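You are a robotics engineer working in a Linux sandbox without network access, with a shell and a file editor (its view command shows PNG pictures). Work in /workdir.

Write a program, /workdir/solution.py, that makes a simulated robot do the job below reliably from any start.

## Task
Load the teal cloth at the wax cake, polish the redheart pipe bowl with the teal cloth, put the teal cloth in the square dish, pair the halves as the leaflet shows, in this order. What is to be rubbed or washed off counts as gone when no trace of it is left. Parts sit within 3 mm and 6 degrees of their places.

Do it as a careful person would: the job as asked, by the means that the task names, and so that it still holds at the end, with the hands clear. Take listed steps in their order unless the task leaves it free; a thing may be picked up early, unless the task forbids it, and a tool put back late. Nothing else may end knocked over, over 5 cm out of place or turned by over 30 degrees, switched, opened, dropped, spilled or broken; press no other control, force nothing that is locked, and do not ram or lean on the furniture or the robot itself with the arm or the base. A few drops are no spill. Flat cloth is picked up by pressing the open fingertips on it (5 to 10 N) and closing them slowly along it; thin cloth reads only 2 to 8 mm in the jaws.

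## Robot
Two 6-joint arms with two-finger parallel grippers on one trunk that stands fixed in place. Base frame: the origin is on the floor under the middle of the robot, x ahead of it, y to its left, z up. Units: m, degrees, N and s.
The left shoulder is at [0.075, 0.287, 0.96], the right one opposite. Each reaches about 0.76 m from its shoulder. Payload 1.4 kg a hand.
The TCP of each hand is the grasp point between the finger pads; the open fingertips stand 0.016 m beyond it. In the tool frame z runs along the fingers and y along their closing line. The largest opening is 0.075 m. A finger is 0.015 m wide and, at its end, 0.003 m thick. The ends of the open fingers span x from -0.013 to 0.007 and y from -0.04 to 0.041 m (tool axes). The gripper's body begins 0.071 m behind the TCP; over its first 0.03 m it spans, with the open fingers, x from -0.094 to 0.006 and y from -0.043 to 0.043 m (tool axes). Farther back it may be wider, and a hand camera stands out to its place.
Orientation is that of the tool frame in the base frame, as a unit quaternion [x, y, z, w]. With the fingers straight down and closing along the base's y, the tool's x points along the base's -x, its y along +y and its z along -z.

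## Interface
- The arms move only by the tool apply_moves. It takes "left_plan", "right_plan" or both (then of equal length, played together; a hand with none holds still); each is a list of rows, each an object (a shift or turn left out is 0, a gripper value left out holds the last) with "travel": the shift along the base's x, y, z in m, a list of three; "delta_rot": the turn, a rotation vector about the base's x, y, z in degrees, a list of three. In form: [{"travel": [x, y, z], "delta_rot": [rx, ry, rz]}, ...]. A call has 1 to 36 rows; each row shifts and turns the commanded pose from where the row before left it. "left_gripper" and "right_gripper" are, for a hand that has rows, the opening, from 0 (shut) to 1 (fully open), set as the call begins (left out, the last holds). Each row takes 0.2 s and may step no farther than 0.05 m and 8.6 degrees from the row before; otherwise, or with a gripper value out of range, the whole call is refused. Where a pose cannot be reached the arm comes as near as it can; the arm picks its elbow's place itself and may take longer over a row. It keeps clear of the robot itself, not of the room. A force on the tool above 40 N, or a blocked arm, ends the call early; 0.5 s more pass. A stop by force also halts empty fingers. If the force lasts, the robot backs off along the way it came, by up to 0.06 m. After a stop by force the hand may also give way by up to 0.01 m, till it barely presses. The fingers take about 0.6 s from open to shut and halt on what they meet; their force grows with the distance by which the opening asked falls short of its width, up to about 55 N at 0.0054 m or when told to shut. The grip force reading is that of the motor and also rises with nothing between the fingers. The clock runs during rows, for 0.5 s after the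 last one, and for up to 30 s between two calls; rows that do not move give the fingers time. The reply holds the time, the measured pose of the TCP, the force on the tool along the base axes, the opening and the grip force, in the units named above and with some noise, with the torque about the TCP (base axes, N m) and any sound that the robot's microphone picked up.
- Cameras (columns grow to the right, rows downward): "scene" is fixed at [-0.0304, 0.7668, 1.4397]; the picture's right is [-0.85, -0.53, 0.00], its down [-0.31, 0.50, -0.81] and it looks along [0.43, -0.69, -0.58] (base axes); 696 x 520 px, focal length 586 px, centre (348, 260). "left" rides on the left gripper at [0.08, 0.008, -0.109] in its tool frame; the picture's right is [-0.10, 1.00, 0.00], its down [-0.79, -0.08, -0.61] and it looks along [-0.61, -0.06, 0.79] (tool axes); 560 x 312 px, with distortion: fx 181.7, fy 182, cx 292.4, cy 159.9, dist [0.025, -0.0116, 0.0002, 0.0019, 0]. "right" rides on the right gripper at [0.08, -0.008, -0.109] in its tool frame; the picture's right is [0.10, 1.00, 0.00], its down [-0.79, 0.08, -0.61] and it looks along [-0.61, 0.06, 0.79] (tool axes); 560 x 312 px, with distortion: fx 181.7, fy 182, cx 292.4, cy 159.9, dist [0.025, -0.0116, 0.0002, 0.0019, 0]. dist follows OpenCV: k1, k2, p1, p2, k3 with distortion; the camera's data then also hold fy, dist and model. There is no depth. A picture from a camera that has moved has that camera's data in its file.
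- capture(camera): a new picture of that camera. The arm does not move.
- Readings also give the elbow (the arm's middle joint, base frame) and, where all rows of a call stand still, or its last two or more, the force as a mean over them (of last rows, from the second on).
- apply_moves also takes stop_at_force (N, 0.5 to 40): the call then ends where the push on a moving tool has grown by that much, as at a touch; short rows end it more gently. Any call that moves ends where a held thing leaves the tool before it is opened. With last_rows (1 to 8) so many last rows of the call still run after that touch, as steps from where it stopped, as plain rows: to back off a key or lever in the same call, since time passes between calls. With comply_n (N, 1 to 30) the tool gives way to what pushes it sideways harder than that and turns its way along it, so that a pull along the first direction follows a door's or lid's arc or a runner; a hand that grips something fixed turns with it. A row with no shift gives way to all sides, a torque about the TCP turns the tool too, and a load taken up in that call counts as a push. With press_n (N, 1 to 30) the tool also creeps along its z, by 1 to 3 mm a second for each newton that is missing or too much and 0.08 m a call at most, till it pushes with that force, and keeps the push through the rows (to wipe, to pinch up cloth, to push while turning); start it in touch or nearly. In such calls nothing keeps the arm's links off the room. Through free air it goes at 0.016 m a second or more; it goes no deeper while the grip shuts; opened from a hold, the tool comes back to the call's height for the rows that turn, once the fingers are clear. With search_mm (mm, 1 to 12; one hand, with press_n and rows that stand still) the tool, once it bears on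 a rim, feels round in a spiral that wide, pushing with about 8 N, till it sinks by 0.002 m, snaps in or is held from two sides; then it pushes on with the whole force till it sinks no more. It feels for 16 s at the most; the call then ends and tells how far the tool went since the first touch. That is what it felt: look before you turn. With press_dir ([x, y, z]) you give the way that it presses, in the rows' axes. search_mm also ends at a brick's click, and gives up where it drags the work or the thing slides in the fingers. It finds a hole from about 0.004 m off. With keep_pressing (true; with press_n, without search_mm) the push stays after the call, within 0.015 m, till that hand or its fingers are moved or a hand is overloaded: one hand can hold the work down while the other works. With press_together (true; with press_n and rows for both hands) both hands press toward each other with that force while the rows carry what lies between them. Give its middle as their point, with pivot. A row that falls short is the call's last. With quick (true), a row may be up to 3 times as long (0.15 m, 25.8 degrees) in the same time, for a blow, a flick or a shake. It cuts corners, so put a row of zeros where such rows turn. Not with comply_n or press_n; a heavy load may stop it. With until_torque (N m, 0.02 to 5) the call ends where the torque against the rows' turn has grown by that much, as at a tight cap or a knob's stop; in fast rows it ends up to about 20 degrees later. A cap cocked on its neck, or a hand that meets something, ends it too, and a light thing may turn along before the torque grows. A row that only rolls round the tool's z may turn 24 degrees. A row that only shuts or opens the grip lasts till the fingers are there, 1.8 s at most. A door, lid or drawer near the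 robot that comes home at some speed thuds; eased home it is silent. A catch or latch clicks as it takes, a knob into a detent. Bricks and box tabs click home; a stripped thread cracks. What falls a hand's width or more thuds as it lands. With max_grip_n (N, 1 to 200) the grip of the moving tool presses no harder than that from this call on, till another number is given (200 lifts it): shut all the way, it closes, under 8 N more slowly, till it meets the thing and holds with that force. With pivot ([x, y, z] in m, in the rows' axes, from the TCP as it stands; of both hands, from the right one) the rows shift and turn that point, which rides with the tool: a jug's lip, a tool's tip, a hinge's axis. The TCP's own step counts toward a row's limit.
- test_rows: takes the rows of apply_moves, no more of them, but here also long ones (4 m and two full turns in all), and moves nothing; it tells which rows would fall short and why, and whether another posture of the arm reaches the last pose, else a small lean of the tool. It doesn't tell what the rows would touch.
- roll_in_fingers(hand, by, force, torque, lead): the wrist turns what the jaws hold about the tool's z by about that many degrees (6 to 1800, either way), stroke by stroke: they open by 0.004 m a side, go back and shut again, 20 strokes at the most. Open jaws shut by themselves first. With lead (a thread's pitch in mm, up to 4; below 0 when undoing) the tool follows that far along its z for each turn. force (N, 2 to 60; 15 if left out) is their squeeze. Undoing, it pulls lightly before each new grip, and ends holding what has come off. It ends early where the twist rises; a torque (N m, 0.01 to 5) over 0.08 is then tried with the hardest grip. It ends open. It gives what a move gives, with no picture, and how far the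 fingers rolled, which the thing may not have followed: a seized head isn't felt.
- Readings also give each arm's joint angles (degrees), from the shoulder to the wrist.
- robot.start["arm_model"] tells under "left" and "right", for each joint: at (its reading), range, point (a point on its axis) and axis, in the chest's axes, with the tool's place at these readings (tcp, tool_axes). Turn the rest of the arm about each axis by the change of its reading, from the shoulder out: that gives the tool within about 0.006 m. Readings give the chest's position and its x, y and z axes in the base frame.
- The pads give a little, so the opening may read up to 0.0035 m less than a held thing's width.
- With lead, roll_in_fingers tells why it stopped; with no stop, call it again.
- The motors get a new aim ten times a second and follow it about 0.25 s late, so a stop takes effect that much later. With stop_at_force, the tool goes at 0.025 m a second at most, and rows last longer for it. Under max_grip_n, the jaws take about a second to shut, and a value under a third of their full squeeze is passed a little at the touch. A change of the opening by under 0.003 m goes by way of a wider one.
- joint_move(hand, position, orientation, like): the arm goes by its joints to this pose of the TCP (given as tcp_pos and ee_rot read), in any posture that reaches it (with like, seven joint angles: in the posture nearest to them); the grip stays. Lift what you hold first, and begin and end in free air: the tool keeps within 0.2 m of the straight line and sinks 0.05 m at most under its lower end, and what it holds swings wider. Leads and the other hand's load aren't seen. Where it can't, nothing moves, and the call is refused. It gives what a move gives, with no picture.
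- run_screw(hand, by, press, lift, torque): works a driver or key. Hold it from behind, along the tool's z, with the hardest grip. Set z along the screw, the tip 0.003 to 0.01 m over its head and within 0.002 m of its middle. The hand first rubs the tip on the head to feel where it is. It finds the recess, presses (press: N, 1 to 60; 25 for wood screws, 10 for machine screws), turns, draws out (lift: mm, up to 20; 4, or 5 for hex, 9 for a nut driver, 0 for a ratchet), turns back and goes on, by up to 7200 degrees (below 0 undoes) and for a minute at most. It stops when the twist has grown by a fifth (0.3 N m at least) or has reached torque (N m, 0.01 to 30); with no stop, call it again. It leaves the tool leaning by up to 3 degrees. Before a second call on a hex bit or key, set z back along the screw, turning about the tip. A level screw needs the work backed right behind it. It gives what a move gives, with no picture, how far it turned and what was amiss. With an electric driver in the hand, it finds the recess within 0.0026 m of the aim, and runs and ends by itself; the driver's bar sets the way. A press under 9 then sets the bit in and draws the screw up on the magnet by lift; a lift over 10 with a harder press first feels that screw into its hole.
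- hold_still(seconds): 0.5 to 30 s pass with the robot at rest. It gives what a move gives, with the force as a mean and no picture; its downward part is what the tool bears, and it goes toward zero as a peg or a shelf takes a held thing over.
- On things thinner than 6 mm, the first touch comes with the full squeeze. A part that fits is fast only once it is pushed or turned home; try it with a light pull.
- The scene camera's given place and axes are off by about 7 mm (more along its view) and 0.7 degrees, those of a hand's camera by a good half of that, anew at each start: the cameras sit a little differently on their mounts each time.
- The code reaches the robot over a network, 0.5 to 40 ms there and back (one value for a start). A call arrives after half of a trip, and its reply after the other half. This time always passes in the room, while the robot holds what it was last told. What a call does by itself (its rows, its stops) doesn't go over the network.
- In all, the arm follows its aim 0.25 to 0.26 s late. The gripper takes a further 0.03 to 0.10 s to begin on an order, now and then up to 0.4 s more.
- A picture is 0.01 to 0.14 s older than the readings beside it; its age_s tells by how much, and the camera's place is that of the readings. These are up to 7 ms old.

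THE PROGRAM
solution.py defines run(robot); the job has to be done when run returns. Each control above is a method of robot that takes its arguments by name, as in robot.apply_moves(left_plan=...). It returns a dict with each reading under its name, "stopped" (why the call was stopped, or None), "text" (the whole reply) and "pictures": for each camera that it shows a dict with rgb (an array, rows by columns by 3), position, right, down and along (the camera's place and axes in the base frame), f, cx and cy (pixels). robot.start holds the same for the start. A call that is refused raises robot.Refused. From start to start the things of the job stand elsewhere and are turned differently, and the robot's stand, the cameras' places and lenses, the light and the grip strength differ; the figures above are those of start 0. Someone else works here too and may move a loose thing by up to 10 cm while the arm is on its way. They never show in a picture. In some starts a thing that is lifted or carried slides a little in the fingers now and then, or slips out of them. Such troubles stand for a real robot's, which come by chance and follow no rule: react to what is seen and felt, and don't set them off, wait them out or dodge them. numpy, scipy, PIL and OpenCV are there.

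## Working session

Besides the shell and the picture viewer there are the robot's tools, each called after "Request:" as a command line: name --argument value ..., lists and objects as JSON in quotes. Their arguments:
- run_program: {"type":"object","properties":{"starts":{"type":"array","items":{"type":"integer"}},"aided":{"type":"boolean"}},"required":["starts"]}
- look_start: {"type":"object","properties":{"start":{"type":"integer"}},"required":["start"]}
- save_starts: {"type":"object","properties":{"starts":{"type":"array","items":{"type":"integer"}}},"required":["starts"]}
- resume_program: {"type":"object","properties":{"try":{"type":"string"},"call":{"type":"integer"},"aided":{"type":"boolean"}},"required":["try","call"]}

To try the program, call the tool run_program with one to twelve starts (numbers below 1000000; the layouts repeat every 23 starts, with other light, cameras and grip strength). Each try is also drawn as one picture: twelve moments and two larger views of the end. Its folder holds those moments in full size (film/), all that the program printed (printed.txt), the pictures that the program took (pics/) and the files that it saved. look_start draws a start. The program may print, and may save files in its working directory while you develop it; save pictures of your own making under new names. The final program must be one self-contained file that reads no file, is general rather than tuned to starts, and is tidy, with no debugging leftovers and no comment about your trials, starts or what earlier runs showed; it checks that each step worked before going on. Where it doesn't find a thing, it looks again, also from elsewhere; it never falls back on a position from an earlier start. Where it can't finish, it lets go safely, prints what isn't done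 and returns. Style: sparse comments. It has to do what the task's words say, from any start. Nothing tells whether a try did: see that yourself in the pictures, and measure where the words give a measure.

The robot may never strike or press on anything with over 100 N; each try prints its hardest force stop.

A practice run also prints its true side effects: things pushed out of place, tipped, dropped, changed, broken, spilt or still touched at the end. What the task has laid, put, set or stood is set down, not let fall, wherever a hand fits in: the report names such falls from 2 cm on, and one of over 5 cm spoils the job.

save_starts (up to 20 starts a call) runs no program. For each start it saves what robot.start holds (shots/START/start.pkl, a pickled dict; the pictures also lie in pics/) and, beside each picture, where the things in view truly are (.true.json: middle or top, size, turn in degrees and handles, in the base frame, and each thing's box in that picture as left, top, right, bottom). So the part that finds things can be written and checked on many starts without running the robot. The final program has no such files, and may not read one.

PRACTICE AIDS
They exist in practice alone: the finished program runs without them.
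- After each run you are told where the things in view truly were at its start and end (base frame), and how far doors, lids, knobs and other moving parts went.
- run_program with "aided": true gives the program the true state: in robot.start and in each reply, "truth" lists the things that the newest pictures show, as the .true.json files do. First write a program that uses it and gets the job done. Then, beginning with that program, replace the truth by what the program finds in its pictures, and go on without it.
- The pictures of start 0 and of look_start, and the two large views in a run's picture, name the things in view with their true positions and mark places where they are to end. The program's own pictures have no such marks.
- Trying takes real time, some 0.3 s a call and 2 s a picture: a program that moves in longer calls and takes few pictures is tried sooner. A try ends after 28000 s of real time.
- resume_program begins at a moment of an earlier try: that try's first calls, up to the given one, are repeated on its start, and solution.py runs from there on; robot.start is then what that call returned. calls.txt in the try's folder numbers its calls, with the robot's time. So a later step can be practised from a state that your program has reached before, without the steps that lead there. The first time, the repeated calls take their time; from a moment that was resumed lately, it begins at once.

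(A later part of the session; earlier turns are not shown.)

View /workdir/runs/018_start19/film.png

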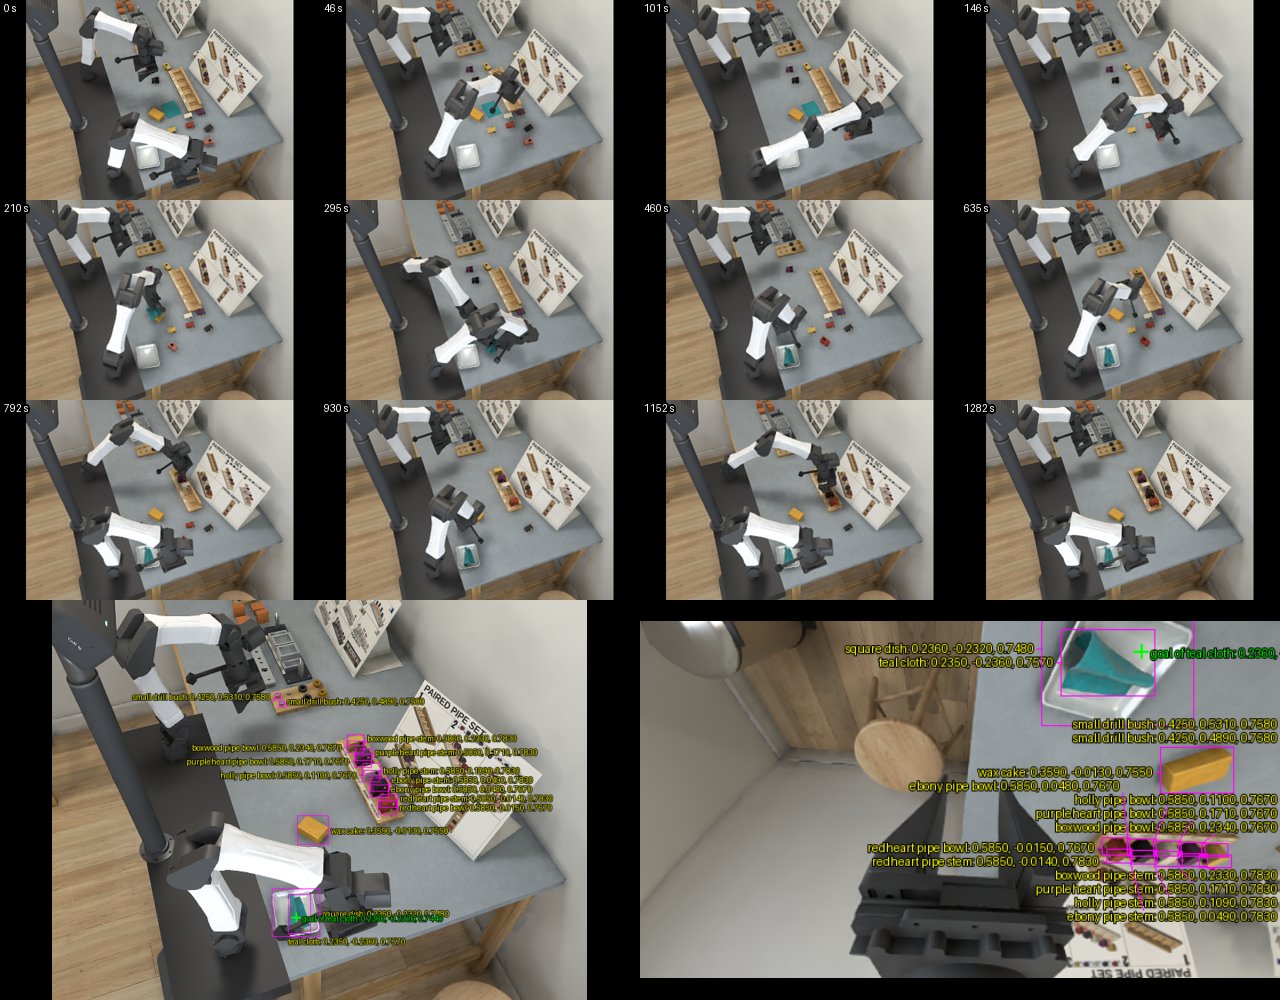

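```bash
cd /workdir && wc -l src/*.py && cat solution.py && cat src/a_kin.py src/b_shapes.py
```

```text
   152 src/a_kin.py
   149 src/b_shapes.py
   230 src/c_view.py
   266 src/d_arms.py
   435 src/e_world.py
   184 src/f_plan.py
   340 src/g_hands.py
   294 src/h_job.py
    30 src/hooks.py
  2080 total
import sys; sys.path[:0]=['/workdir','/workdir/src']
import dev, hooks, h_job
def run(robot):
    r=dev.Rec(robot)
    try: h_job.run(r)
    finally: r.save()
from collections import namedtuple

import numpy as np
import cv2
from scipy import ndimage
from scipy.linalg import block_diag
from scipy.spatial import ConvexHull, cKDTree
from scipy.spatial.transform import Rotation

from hooks import trace, snap, true  # dev

TABLE = 0.74
SIDE = {'left': 1, 'right': -1}
FLIP = np.diag([-1., 1., -1.])
UPPER, FORE, FORE_BEND = 0.264, np.hypot(0.245, 0.06), np.degrees(np.arctan2(0.06, 0.245))
WRIST_LINK, WRIST_TO_TCP = 0.074, np.array([0.044, 0., 0.1663])
# Joints: azimuth, shoulder, elbow, wrist pitch, wrist yaw, roll; signed alike for both arms.
Q_LOW = np.array([-140., -80., 24., -84., -80., -113.])
Q_HIGH = np.array([140., 112., 168., 84., 80., 113.])


def axis_turn(k, deg):
    a = np.radians(np.asarray(deg, float))
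    i, j = (k + 1) % 3, (k + 2) % 3
    R = np.zeros(a.shape + (3, 3))
    R[..., k, k] = 1
    R[..., i, i] = R[..., j, j] = np.cos(a)
    R[..., j, i], R[..., i, j] = np.sin(a), -np.sin(a)
    return R


def rx(deg):
    return axis_turn(0, deg)


def ry(deg):
    return axis_turn(1, deg)


def rz(deg):
    return axis_turn(2, deg)


def pose(R=np.eye(3), p=(0, 0, 0)):
    R, p = np.asarray(R, float), np.asarray(p, float)
    T = np.zeros(np.broadcast_shapes(R.shape[:-2], p.shape[:-1]) + (4, 4))
    T[..., :3, :3], T[..., :3, 3], T[..., 3, 3] = R, p, 1
    return T


def shift(x=0., y=0., z=0.):
    return pose(p=(x, y, z))


def inv(T):
    return np.linalg.inv(T)


def apply(T, P):
    return np.asarray(P, float) @ np.swapaxes(T[..., :3, :3], -1, -2) + (T[..., None, :3, 3] if T.ndim > 2 else T[:3, 3])


def rotvec(R):
    return Rotation.from_matrix(R[..., :3, :3]).as_rotvec(degrees=True)


def turn(v):
    return Rotation.from_rotvec(v, degrees=True).as_matrix()


def yaw_of(T):
    return np.degrees(np.arctan2(T[..., 1, 0], T[..., 0, 0]))


def wrap(deg):
    return (deg + 180) % 360 - 180


def norm(v, axis=-1):
    return np.linalg.norm(v, axis=axis)


def aim(azimuth, tilt):
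    """Fingers down, leaning forward by tilt toward the azimuth, closing level."""
    return rz(azimuth) @ ry(-np.asarray(tilt, float)) @ FLIP


def blend(A, B, s):
    s = np.asarray(s, float)[..., None]
    return pose(turn(s * rotvec(B[:3, :3] @ A[:3, :3].T)) @ A[:3, :3], A[:3, 3] + s * (B[:3, 3] - A[:3, 3]))


def between(A, B):
    """Shift and turn (degrees) that take pose A to pose B, in base axes."""
    turned = B[..., :3, :3] @ np.swapaxes(A[..., :3, :3], -1, -2)
    return np.concatenate([B[..., :3, 3] - A[..., :3, 3], rotvec(turned)], -1)


def nudged(T, d):
    return pose(turn(d[..., 3:]) @ T[..., :3, :3], T[..., :3, 3] + d[..., :3])


def spread(mm, deg):
    return np.diag(np.r_[np.broadcast_to(mm, 3) / 1000, np.broadcast_to(deg, 3)] ** 2)


def on_table(x, y, yaw=0.):
    return pose(rz(yaw), np.stack(np.broadcast_arrays(x, y, TABLE), -1))


def ramp(x, zero, one):
    return np.clip((x - zero) / (one - zero), 0, 1)


def chain(side, q):
    """Tool pose and the points shoulder, elbow, wrist pitch, wrist centre."""
    q = np.asarray(q, float)
    A = rz(q[..., 0])
    shoulder = np.array([0.06, 0.3 * side, 0.96]) + 0.02 * A[..., 0]
    elbow = shoulder + UPPER * (A @ ry(q[..., 1]))[..., 2]
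    wrist = elbow + FORE * (A @ ry(q[..., 1] + q[..., 2] - FORE_BEND))[..., 2]
    B = A @ ry(q[..., 1] + q[..., 2] + q[..., 3] - 180)
    centre = wrist - WRIST_LINK * B[..., 2]
    R = B @ rx(q[..., 4]) @ rz(q[..., 5]) @ FLIP
    return pose(R, centre + R @ WRIST_TO_TCP), (shoulder, elbow, wrist, centre)


def fk(side, q):
    return chain(side, q)[0]


def ik(side, T):
    """Joint angles for tool poses; NaN where the arm is too short."""
    R = T[..., :3, :3]
    c = T[..., :3, 3] - R @ WRIST_TO_TCP - np.array([0.06, 0.3 * side, 0.96])
    azimuth = np.degrees(np.arctan2(c[..., 1], c[..., 0]))
    M = rz(-azimuth) @ R @ FLIP
    pitch = np.arctan2(M[..., 0, 2], M[..., 2, 2])
    yaw = -np.degrees(np.arcsin(np.clip(M[..., 1, 2], -1, 1)))
    roll = np.degrees(np.arctan2(M[..., 1, 0], M[..., 1, 1]))
    out = np.hypot(c[..., 0], c[..., 1]) - 0.02 + WRIST_LINK * np.sin(pitch)
    up = c[..., 2] + WRIST_LINK * np.cos(pitch)
    with np.errstate(invalid='ignore'):
        bend = np.arccos((out ** 2 + up ** 2 - UPPER ** 2 - FORE ** 2) / (2 * UPPER * FORE))
    lean = np.degrees(np.arctan2(out, up) - np.arctan2(FORE * np.sin(bend), UPPER + FORE * np.cos(bend)))
    elbow = np.degrees(bend) + FORE_BEND
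    return np.stack([azimuth, lean, elbow, np.degrees(pitch) + 180 - lean - elbow, yaw, roll], -1)


def joint_room(q):
    """Degrees left to the nearest joint limit; negative where out of reach."""
    return np.nan_to_num(np.minimum(q - Q_LOW, Q_HIGH - q).min(-1), nan=-99.)
from a_kin import *


class Solid:
    """A convex body with its face planes and its edges."""

    def __init__(self, points):
        points = np.asarray(points, float)
        hull = ConvexHull(points)
        self.points = points[hull.vertices]
        self.planes = hull.equations[np.unique(hull.equations.round(5) + 0., axis=0, return_index=True)[1]]
        on = np.abs(self.points @ self.planes[:, :3].T + self.planes[:, 3]) < 1e-6
        self.edges = []
        for i in range(len(on)):
            for j in range(i):
                faces = np.flatnonzero(on[i] & on[j])
                if len(faces) == 2:
                    self.edges.append([self.points[i], self.points[j], *self.planes[faces, :3]])

    def distance(self, P):
        return (P @ self.planes[:, :3].T + self.planes[:, 3]).max(-1)

    def hides(self, eye, P, grow=0.):
        """Whether the body lies between the eye and the points."""
        a = self.planes[:, :3] @ eye + self.planes[:, 3] - grow
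        b = P @ self.planes[:, :3].T + self.planes[:, 3] - grow
        with np.errstate(divide='ignore', invalid='ignore'):
            t = a / (a - b)
        enter = np.where(a > 0, np.where(b > 0, 2, t), 0).max(-1)
        leave = np.where((a <= 0) & (b > 0), t, 1).min(-1)
        return enter < leave


def box(x, y, z):
    return Solid([(a, b, c) for a in x for b in y for c in z])


def outline(points, normal):
    return [[a, b, normal, normal] for a, b in zip(points, np.roll(points, -1, 0))]


def rectangle(x, y, z):
    return np.array([(x[0], y[0], z), (x[1], y[0], z), (x[1], y[1], z), (x[0], y[1], z)])


class Shape:
    """Solids, further edges to look for, and lumps that only hide things or get in the way."""

    def __init__(self, solids, marks=(), lumps=()):
        self.solids, self.lumps = list(solids), list(lumps)
        self.edges = np.array([e for s in solids for e in s.edges] + list(marks), float)
        self.is_mark = np.arange(len(self.edges)) >= len(self.edges) - len(marks)
        self.points = np.vstack([s.points for s in solids] or self.edges[:, 0])
        self.middle = self.points.mean(0)
        groups = [s.points for s in solids] if len(solids) > 1 else [np.vstack([self.points] + [s.points for s in lumps])]
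        self.boxes = [(shift(*(P.max(0) + P.min(0)) / 2), np.ptp(P, axis=0) / 2) for P in groups]
        mix = np.random.default_rng(0).dirichlet(np.full(len(self.points), 0.3), 40)
        self.probes = self.middle + 0.85 * (np.vstack([self.points, mix @ self.points]) - self.middle)


UP = np.array([0., 0., 1.])
LENGTH, WIDTH, SLOPE = 0.0447, 0.0258, 15.3
SEAT = pose(ry(SLOPE), (0, 0, 0.0286))
STUD = {'bowl': np.array([0.0074, 0., 0.0112]), 'stem': np.array([0.0087, 0., 0.0093])}
STUD_RADIUS = 0.0044


def ring(radius, count):
    return radius * rz(np.arange(count) * 360 / count)[..., 0]


def half_block(kind):
    """Bowl and stem are a block cut on a slope. Each rests on its z = 0, with its studs toward +x."""
    level = 0. if kind == 'bowl' else 0.0434
    corners = [(x * LENGTH / 2, y * WIDTH / 2, z) for x in (-1, 1) for y in (-1, 1)
               for z in (level, SEAT[2, 3] - x * LENGTH / 2 * np.tan(np.radians(SLOPE)))]
    disc = STUD[kind] + ring(STUD_RADIUS, 8)[:, [0, 2, 1]]
    studs = [Solid(np.vstack([disc + (0, y * 0.0131, 0), disc + (0, y * 0.0172, 0)])) for y in (-1, 1)]
    if kind == 'stem':
        return Shape([Solid(apply(inv(SEAT), corners))], (), studs)
    hole = apply(SEAT, ring(0.0077, 12) * (1.037, 1, 1) + (-0.0078, 0, 0))
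    return Shape([Solid(corners)], outline(hole, SEAT[:3, 2]), studs)


RACK_TOP, POCKET_DEPTH = 0.015, 0.005
WOODS = {'boxwood': 'wood', 'purpleheart': 'purple', 'holly': 'pale', 'ebony': 'dark', 'redheart': 'red'}
POCKETS = {wood: shift(0, (2 - k) * 0.0619, RACK_TOP - POCKET_DEPTH) for k, wood in enumerate(WOODS)}


def rack_shape():
    marks = outline(rectangle((-0.0437, -0.03), (-0.1553, 0.1553), RACK_TOP), UP)
    for T in POCKETS.values():
        rim = outline(apply(T, rectangle((-0.0235, 0.0235), (-0.0141, 0.0141), POCKET_DEPTH)), UP)
        marks += [rim[0], rim[2], rim[3]]
    shape = Shape([box((-0.0477, 0.0364), (-0.1649, 0.1649), (0, RACK_TOP)),
                   box((0.0239, 0.0365), (-0.1495, 0.1495), (RACK_TOP, 0.0397))], marks)
    along = np.linspace(-1, 1, 21)
    shape.probes = np.array([(x, y * 0.147, z) for y in along for x, z in
                             ((-0.0477, 0.005), (-0.022, 0.015), (0., 0.015), (0.024, 0.022), (0.024, 0.036))])
    shape.around = np.array([(x, y * 0.15, z) for y in along for x, z in ((-0.057, 0), (-0.037, 0.015), (0.036, 0.048))]
                            + [(x, y, 0.005) for x in np.linspace(-0.045, 0.02, 6) for y in (-0.19, -0.176, 0.176, 0.19)])
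    return shape


def dish_shape():
    x, y, c = 0.0625, 0.0525, 0.014
    rim = [[np.array(a) * (s, s, 1), np.array(b) * (s, s, 1), UP, UP] for s in (1, -1)
           for a, b in (((c - x, y, 0.016), (x - c, y, 0.016)), ((x, c - y, 0.016), (x, y - c, 0.016)))]
    return Shape([], rim, [box((-x, x), (-y, y), (0, 0.016))])


SHAPES = {'bowl': half_block('bowl'), 'stem': half_block('stem'), 'rack': rack_shape(), 'dish': dish_shape(),
          'wax': Shape([box((-0.0245, 0.0245), (-0.037, 0.037), (0, 0.0295))]),
          'cloth': Shape([], outline(rectangle((-0.0425, 0.0425), (-0.05, 0.05), 0.003), UP), [box((-0.0425, 0.0425), (-0.05, 0.05), (0, 0.005))])}

FINGER_NEAR = np.array([(0.006, 0.00265, 0.0147), (0.006, 0.0049, 0.), (0.006, 0.0084, -0.015), (0.006, 0.0218, -0.046)])
FINGER_FAR = np.array([(-0.003, 0, 0.016), (-0.0155, 0, 0.005), (-0.0298, 0.0008, -0.012), (-0.046, 0.002, -0.03)])
TIP = np.array([0.0015, 0., 0.016])


def hand_outline(gap, side):
    """The open gripper's outline in its own camera: the ends of each edge and the way out of it."""
    ahead = (0.6, 0, 0.8)
    edges = [(a, b, (0, 1, 0)) for a, b in zip(FINGER_NEAR, FINGER_NEAR[1:])]
    edges += [(a, b, (0, -1, 0)) for a, b in zip(FINGER_FAR, FINGER_FAR[1:])]
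    edges += [((0.006, 0, 0.0147), (0.006, 0.0018, 0.0147), ahead)]
    edges = np.array(edges) + np.array([1, 1, 0])[:, None] * (0, gap / 2, 0)
    across = [((0.006, gap / 2 - 0.019, -0.0632), (0.006, gap / 2 - 0.033, -0.0632), ahead),
              ((0.006, -0.002, -0.0734), (0.006, -0.012, -0.0734), ahead)]
    return np.concatenate([edges, edges * (1, -1, 1), np.array(across) * (1, side, 1)])


def hand_pieces(gap):
    """Corners of convex pieces that together cover the gripper."""
    root = [(x, y, z) for x, z in ((0.007, -0.056), (0.007, -0.076), (-0.09, -0.076)) for y in (0.002, 0.0265)]
    pad = FINGER_NEAR * (1, 0, 1)
    finger = [np.vstack([FINGER_NEAR[:3], pad[:3], FINGER_FAR[:3]]), np.vstack([FINGER_NEAR[2:], pad[2:], FINGER_FAR[2:], root])]
    pieces = [(piece + (0, gap / 2, 0)) * (1, s, 1) for piece in finger for s in (1, -1)]
    return pieces + [np.array([(x, y, z) for x in (-0.094, 0.007) for y in (-0.056, 0.056) for z in (-0.0625, -0.1, -0.14)])]


def hand_balls(gap, side):
    """Balls (x, y, z, radius) that stand for the hand in clearance checks; the camera comes last."""
    finger = np.array([(5, 14, 1.5), (-4, 14, 1.5), (4, 4, 2.3), (-12, 4, 2.3), (2, -12, 4), (-12, -12, 4), (-25, -12, 4),
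                       (-2, -32, 8), (-21, -32, 8), (-40, -32, 8), (-6, -55, 13), (-30, -55, 13), (-55, -55, 13), (-80, -62, 13)]) / 1000
    balls = [(x, s * (gap / 2 + r), z, r) for x, z, r in finger for s in (1, -1)]
    balls += [(x, y, -0.092, 0.025) for x in (-0.018, -0.07) for y in (-0.028, 0.028)]
    balls += [(-0.044, 0, -0.14, 0.04), (0.015, 0, -0.125, 0.012), (0.048, 0, -0.117, 0.012), (0.08, side * 0.008, -0.109, 0.017)]
    return np.array(balls)
```

```bash
cd /workdir && cat src/d_arms.py
```

```text
from c_view import *

# Degrees by which a joint's command leads its link on the way down and up, and half the play between motor and link.
LAG = np.array([[-0.68, -1.2, -1.35, -1.4, -1.05, -1.1], [0.63, 1., 1.1, 1.15, 1.05, 1.1]])
PLAY = np.array([0.21, 0.06, 0.05, 0.04, 0.12, 0.12])
STIFFNESS = np.radians([80., 80., 80., 10., 10., 10.])
OPEN, CRUISE = 0.075, 0.072


class Trouble(Exception):
    """A step did not go as planned."""


class Calibration:
    """Kalman filter for where the hands truly are, in a frame that is pinned to the rack.

    Its state: the robot's x, y and heading, then for each arm six joint offsets and a twist that holds only locally.
    """
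    LOCAL = spread(1.3, 0.35)

    def __init__(self):
        arm = block_diag(np.diag([1., 1.2, 1.5, 2.5, 2.5, 3.]) ** 2, self.LOCAL)
        self.x, self.P = np.zeros(27), block_diag(np.diag([0.012, 0.012, 0.7]) ** 2, arm, arm)
        self.last = {1: np.zeros(6), -1: np.zeros(6)}

    @staticmethod
    def block(side):
        return (slice(3, 9), slice(9, 15)) if side > 0 else (slice(15, 21), slice(21, 27))

    @staticmethod
    def base(x):
        return pose(rz(x[..., 2]), x[..., :3] * (1, 1, 0))

    @staticmethod
    def sag(q):
        return np.sin(np.radians(q)) * (0, 0.5, 0, 0, 0, 0)

    def tool(self, side, q, x=None):
        x = self.x if x is None else x
        offsets, local = self.block(side)
        return nudged(self.base(x) @ fk(side, q + self.sag(q) + x[..., offsets]), x[..., local])

    def joints(self, side, T):
        offsets, local = self.block(side)
        q = ik(side, inv(self.base(self.x)) @ nudged(T, -self.x[local])) - self.x[offsets]
        return q - self.sag(q)

    def advance(self, side, q):
        local = self.block(side)[1]
        keep = np.ones(27)
        keep[local] = kept = 0.85 * np.exp(-norm(q - self.last[side]) / 40)
        self.x, self.P = self.x * keep, self.P * np.outer(keep, keep)
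        self.P[local, local] += (1 - kept ** 2) * self.LOCAL
        self.last[side] = q

    def shake(self, side):
        """After a touch the links may lie anywhere in their play."""
        local = self.block(side)[1]
        self.P[local, local] += self.LOCAL

    def expect(self, side, q, mount):
        """The camera's pose, its covariance and how it depends on the state."""
        T = self.tool(side, q) @ mount
        J = between(T, self.tool(side, q, self.x + 1e-4 * np.eye(27)) @ mount).T * 1e4
        return T, J @ self.P @ J.T + spread(0.02, 0.005), J

    def learn(self, side, q, mount, T, cov):
        _, S, J = self.expect(side, q, mount)
        K = self.P @ J.T @ inv(S)
        for _ in range(3):
            self.x = self.x + K @ between(self.tool(side, q) @ mount, T)
        self.P = self.P - K @ (S - cov) @ K.T


class Arm:
    """Rows shift the commanded pose, so that is tracked here, along with the friction and play of the joints."""

    def __init__(self, robot, name, calibration, arms):
        self.robot, self.name, self.side, self.calibration, self.arms = robot, name, SIDE[name], calibration, arms
        self.q = None
        self.read(robot.start)
        self.command, self.learnt = fk(self.side, self.q), np.zeros((2, 6))
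        self.mount = inv(self.command) @ View(robot.start['pictures'][name]).T
        self.held, self.steadying = None, False

    def read(self, reply):
        self.gap = reply[self.name + '_finger_gap']
        self.force = np.array(reply[self.name + '_contact_force'])
        j, s = reply[self.name + '_joint angles'], self.side
        q = np.array([-s * j[0], j[1], j[3], j[4], s * (j[5] - 90), s * j[6]])
        # The pose is read more finely than the joints are.
        T = pose(Rotation.from_quat(reply[self.name + '_ee_rot']).as_matrix(), reply[self.name + '_tcp_pos'])
        weight = np.array([5e3, 5e3, 5e3, 14, 14, 14])
        J = np.vstack([between(fk(s, q), fk(s, q + 0.01 * np.eye(6))).T * 100 * weight[:, None], np.eye(6) * 25])
        motor = q + np.linalg.lstsq(J, np.r_[between(fk(s, q), T) * weight, np.zeros(6)], rcond=None)[0]
        self.q = motor if self.q is None else np.clip(self.q, motor - PLAY, motor + PLAY)

    @property
    def T(self):
        return self.calibration.tool(self.side, self.q)

    def joints(self, T):
        return self.calibration.joints(self.side, T)

    def lag(self, q):
        """The shoulder's friction grows with its load."""
        return LAG + self.learnt + np.outer((-1.3, 1.2), np.eye(6)[1]) * np.sin(np.radians(q[1]))

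    def last_turn(self, commands):
        """Where each link last turns round on its way through these commands."""
        link, turned, way = self.q, self.q, np.zeros(6)
        for command in commands:
            step = np.clip(link, *(command - self.lag(link)[::-1])) - link
            turned = np.where(step * way < 0, link, turned)
            link, way = link + step, np.where(step != 0, step, way)
        return turned

    def call(self, control, **arguments):
        try:
            reply = getattr(self.robot, control)(**arguments)
        except self.robot.Refused as refusal:
            raise Trouble(f'a move of the {self.name} arm was refused: {refusal}')
        for arm in self.arms:
            arm.read(reply)
            if reply['stopped']:
                arm.command = fk(arm.side, arm.q)
        if reply['stopped']:
            raise Trouble(f'the {self.name} arm was stopped: {reply["stopped"]}')
        return reply

    def send(self, joints=(), rest=0, opening=None, **options):
        """Commands these joint angles, one a row."""
        joints = np.clip(np.reshape(joints, (-1, 6)), Q_LOW - 4, Q_HIGH + 4)
        poses, rows = [self.command] + list(fk(self.side, joints)), []
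        for A, B in zip(poses, poses[1:]):
            step = between(A, B)
            n = int(max(1, np.ceil(norm(step[:3]) / 0.049), np.ceil(norm(step[3:]) / 8.5)))
            rows += [{'travel': (step[:3] / n).tolist(), 'delta_rot': (step[3:] / n).tolist()}] * n
        rows += [{}] * rest
        if opening is not None:
            options[self.name + '_gripper'] = float(np.clip(opening / OPEN, 0, 1))
        turned = self.last_turn(joints)
        for i in range(0, len(rows), 36):
            self.q = turned
            reply = self.call('apply_moves', **{self.name + '_plan': rows[i:i + 36]}, **options)
            if 'out of reach' in reply['text'] or 'short' in reply['text']:
                self.jump(self.q)
                raise Trouble(f'the {self.name} arm fell short of its path')
        self.command = poses[-1]

    def jump(self, q):
        """A move by joints, which sets the commanded pose outright."""
        T = fk(self.side, q)
        self.call('joint_move', hand=self.name, position=T[:3, 3].tolist(), orientation=Rotation.from_matrix(T[:3, :3]).as_quat().tolist())
        self.command = T

    def follow(self, path, touching=False, **options):
        """Leads each joint by its friction, so that the links follow the path."""
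        path = np.reshape(path, (-1, 6))
        if not np.isfinite(path).all():
            raise Trouble(f'the {self.name} arm cannot reach that far')
        q, turned, command = self.q, self.q, ik(self.side, self.command)
        way, commands = np.zeros(6, int), []
        for goal in path:
            moves = np.abs(goal - q) > 0.05
            turned = np.where(moves & (np.sign(goal - q) != way), q, turned)
            way = np.where(moves, np.sign(goal - q), way).astype(int)
            lag = self.lag(goal)[(way > 0) * 1, range(6)]
            if not commands and len(path) > 1:
                commands.append(np.where(moves, q + lag - 0.25 * way, command))
            command, q = np.where(moves, goal + lag, command), np.where(moves, goal, q)
            commands.append(command)
        self.send(commands, **options)
        if touching:
            self.calibration.shake(self.side)
        for j in np.flatnonzero((np.abs(q - turned) > 0.8) & (not touching)):
            self.learnt[int(way[j] > 0), j] += 0.2 * np.clip(q[j] - self.q[j], -1, 1)
        self.learnt = np.clip(self.learnt, -0.9, 0.9)

    def line(self, goal, step, start=None):
        """Joint angles along a straight line, easing off at the end."""
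        start = self.T if start is None else start
        way = between(start, goal)
        n = int(max(1, np.ceil(norm(way[:3]) / step), np.ceil(norm(way[3:]) / 7)))
        s = np.arange(1, n + 1) / n
        if norm(way[:3]) > 0.006 * n:
            s = np.r_[s[:-1], 1 - 0.4 / n, 1 - 0.12 / n, 1]
        return self.joints(blend(start, goal, s))

    def go(self, goal, step=0.03, **options):
        self.follow(self.line(self.within_reach(goal), step), rest=1, **options)

    def lowest(self, T):
        """Height over the table of the lowest point of the hand and its load."""
        balls = hand_balls(self.gap, self.side)
        low = (apply(T, balls[:, :3])[..., 2] - balls[:, 3]).min(-1)
        if self.held:
            low = np.minimum(low, apply(T @ self.held.T, self.held.shape.points)[..., 2].min(-1))
        return low - TABLE

    def within_reach(self, T, point=TIP):
        """The pose, or the nearest one that leans the hand farther out about the point."""
        outward = rz(np.degrees(np.arctan2(T[1, 3] - 0.3 * self.side, T[0, 3] - 0.06)))[:, 1]
        axis = T[:3, 1] * np.sign(T[:3, 1] @ outward) if abs(T[:3, 1] @ outward) > 0.5 else outward
        leaned = nudged(T @ shift(*point), np.outer(np.arange(0, 20, 0.5), np.r_[0, 0, 0, -axis])) @ shift(*-np.asarray(point))
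        return leaned[(joint_room(self.joints(leaned)) >= 0).argmax()]

    def rise(self, height, step=0.02):
        if self.lowest(self.T) < height - 0.008:
            self.go(self.within_reach(shift(z=height - self.lowest(self.T)) @ self.T), step)

    def travel(self, goal, height=CRUISE, **options):
        """Up, across by the joints with the hand kept above the things, and down to the goal."""
        self.rise(height)
        above = self.within_reach(shift(z=max(0, height - self.lowest(goal))) @ goal)
        way = self.joints(above) - self.q
        if not np.isfinite(way).all():
            raise Trouble(f'the {self.name} arm cannot reach that far')
        n = int(np.ceil(np.abs(way * (1.3, 1, 0.8, 0.7, 0.7, 0.6)).max() / (4.5 if self.held else 7)))
        s = np.r_[0.4 / n, np.arange(1, n) / n, 1 - 0.45 / n, 1 - 0.12 / n, 1]
        path = self.q + s[:, None] * way
        T = self.calibration.tool(self.side, path)
        lift = np.clip(height - self.lowest(T), 0, 0.4 * np.minimum(s, 1 - s))
        raised = self.joints(pose(p=np.outer(lift, UP)) @ T)
        path = np.where((joint_room(raised) > -2)[:, None], raised, path)
        if above[2, 3] > goal[2, 3] + 0.002:
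            path = np.vstack([path, self.line(goal, 0.012, above)])
        self.follow(path, **options)

    def relax(self, **options):
        """Takes the push off the joints without moving them."""
        self.send(self.q + self.lag(self.q).mean(0), **options)

    def grip(self, opening, force=200):
        self.send(rest=6 if opening == 0 else 3, opening=opening, max_grip_n=force)

    def lean(self, q, force, point):
        """The joint angles to aim at so that a point of the tool pushes with a force."""
        P = apply(fk(self.side, q + 0.01 * np.eye(7, 6, -1)), [point])[:, 0]
        return q + (P[1:] - P[0]) @ force / np.radians(0.01) / STIFFNESS

    def miss(self, goal, point, q=None):
        here = self.calibration.tool(self.side, self.q if q is None else q)
        return between(here @ shift(*point), goal @ shift(*point))

    def correction(self, goal, point, within, free):
        """Joint angles that bring a point of the tool nearest to where the goal has it."""
        q = self.q.copy()
        for _ in range(2):
            miss = self.miss(goal, point, q)
            J = ((miss - self.miss(goal, point, q + 0.01 * np.eye(6))) * 100 / within).T[:, free]
            q[free] += np.linalg.solve(J.T @ J + 0.03 * np.eye(len(free)), J.T @ (miss / within))
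        return q

    def settle(self, goal, point, mm, deg, tries=4):
        """Small steps onto the goal, which tells how many it took. Joints that move in big jerks are the last resort."""
        goal, within = self.within_reach(goal, point), np.sqrt(np.diag(spread(mm, deg)))
        for step in range(tries):
            if np.abs(self.miss(goal, point) / within).max() < 1:
                return step
            for free in ([4, 5], [1, 4, 5], [0, 4, 5], [0, 1, 4, 5], [0, 1, 3, 4, 5], [0, 1, 2, 3, 4, 5]):
                q = self.correction(goal, point, within, free)
                if np.abs(self.miss(goal, point, q) / within).max() < 0.8:
                    break
            self.follow(q, rest=1)
        return tries
```

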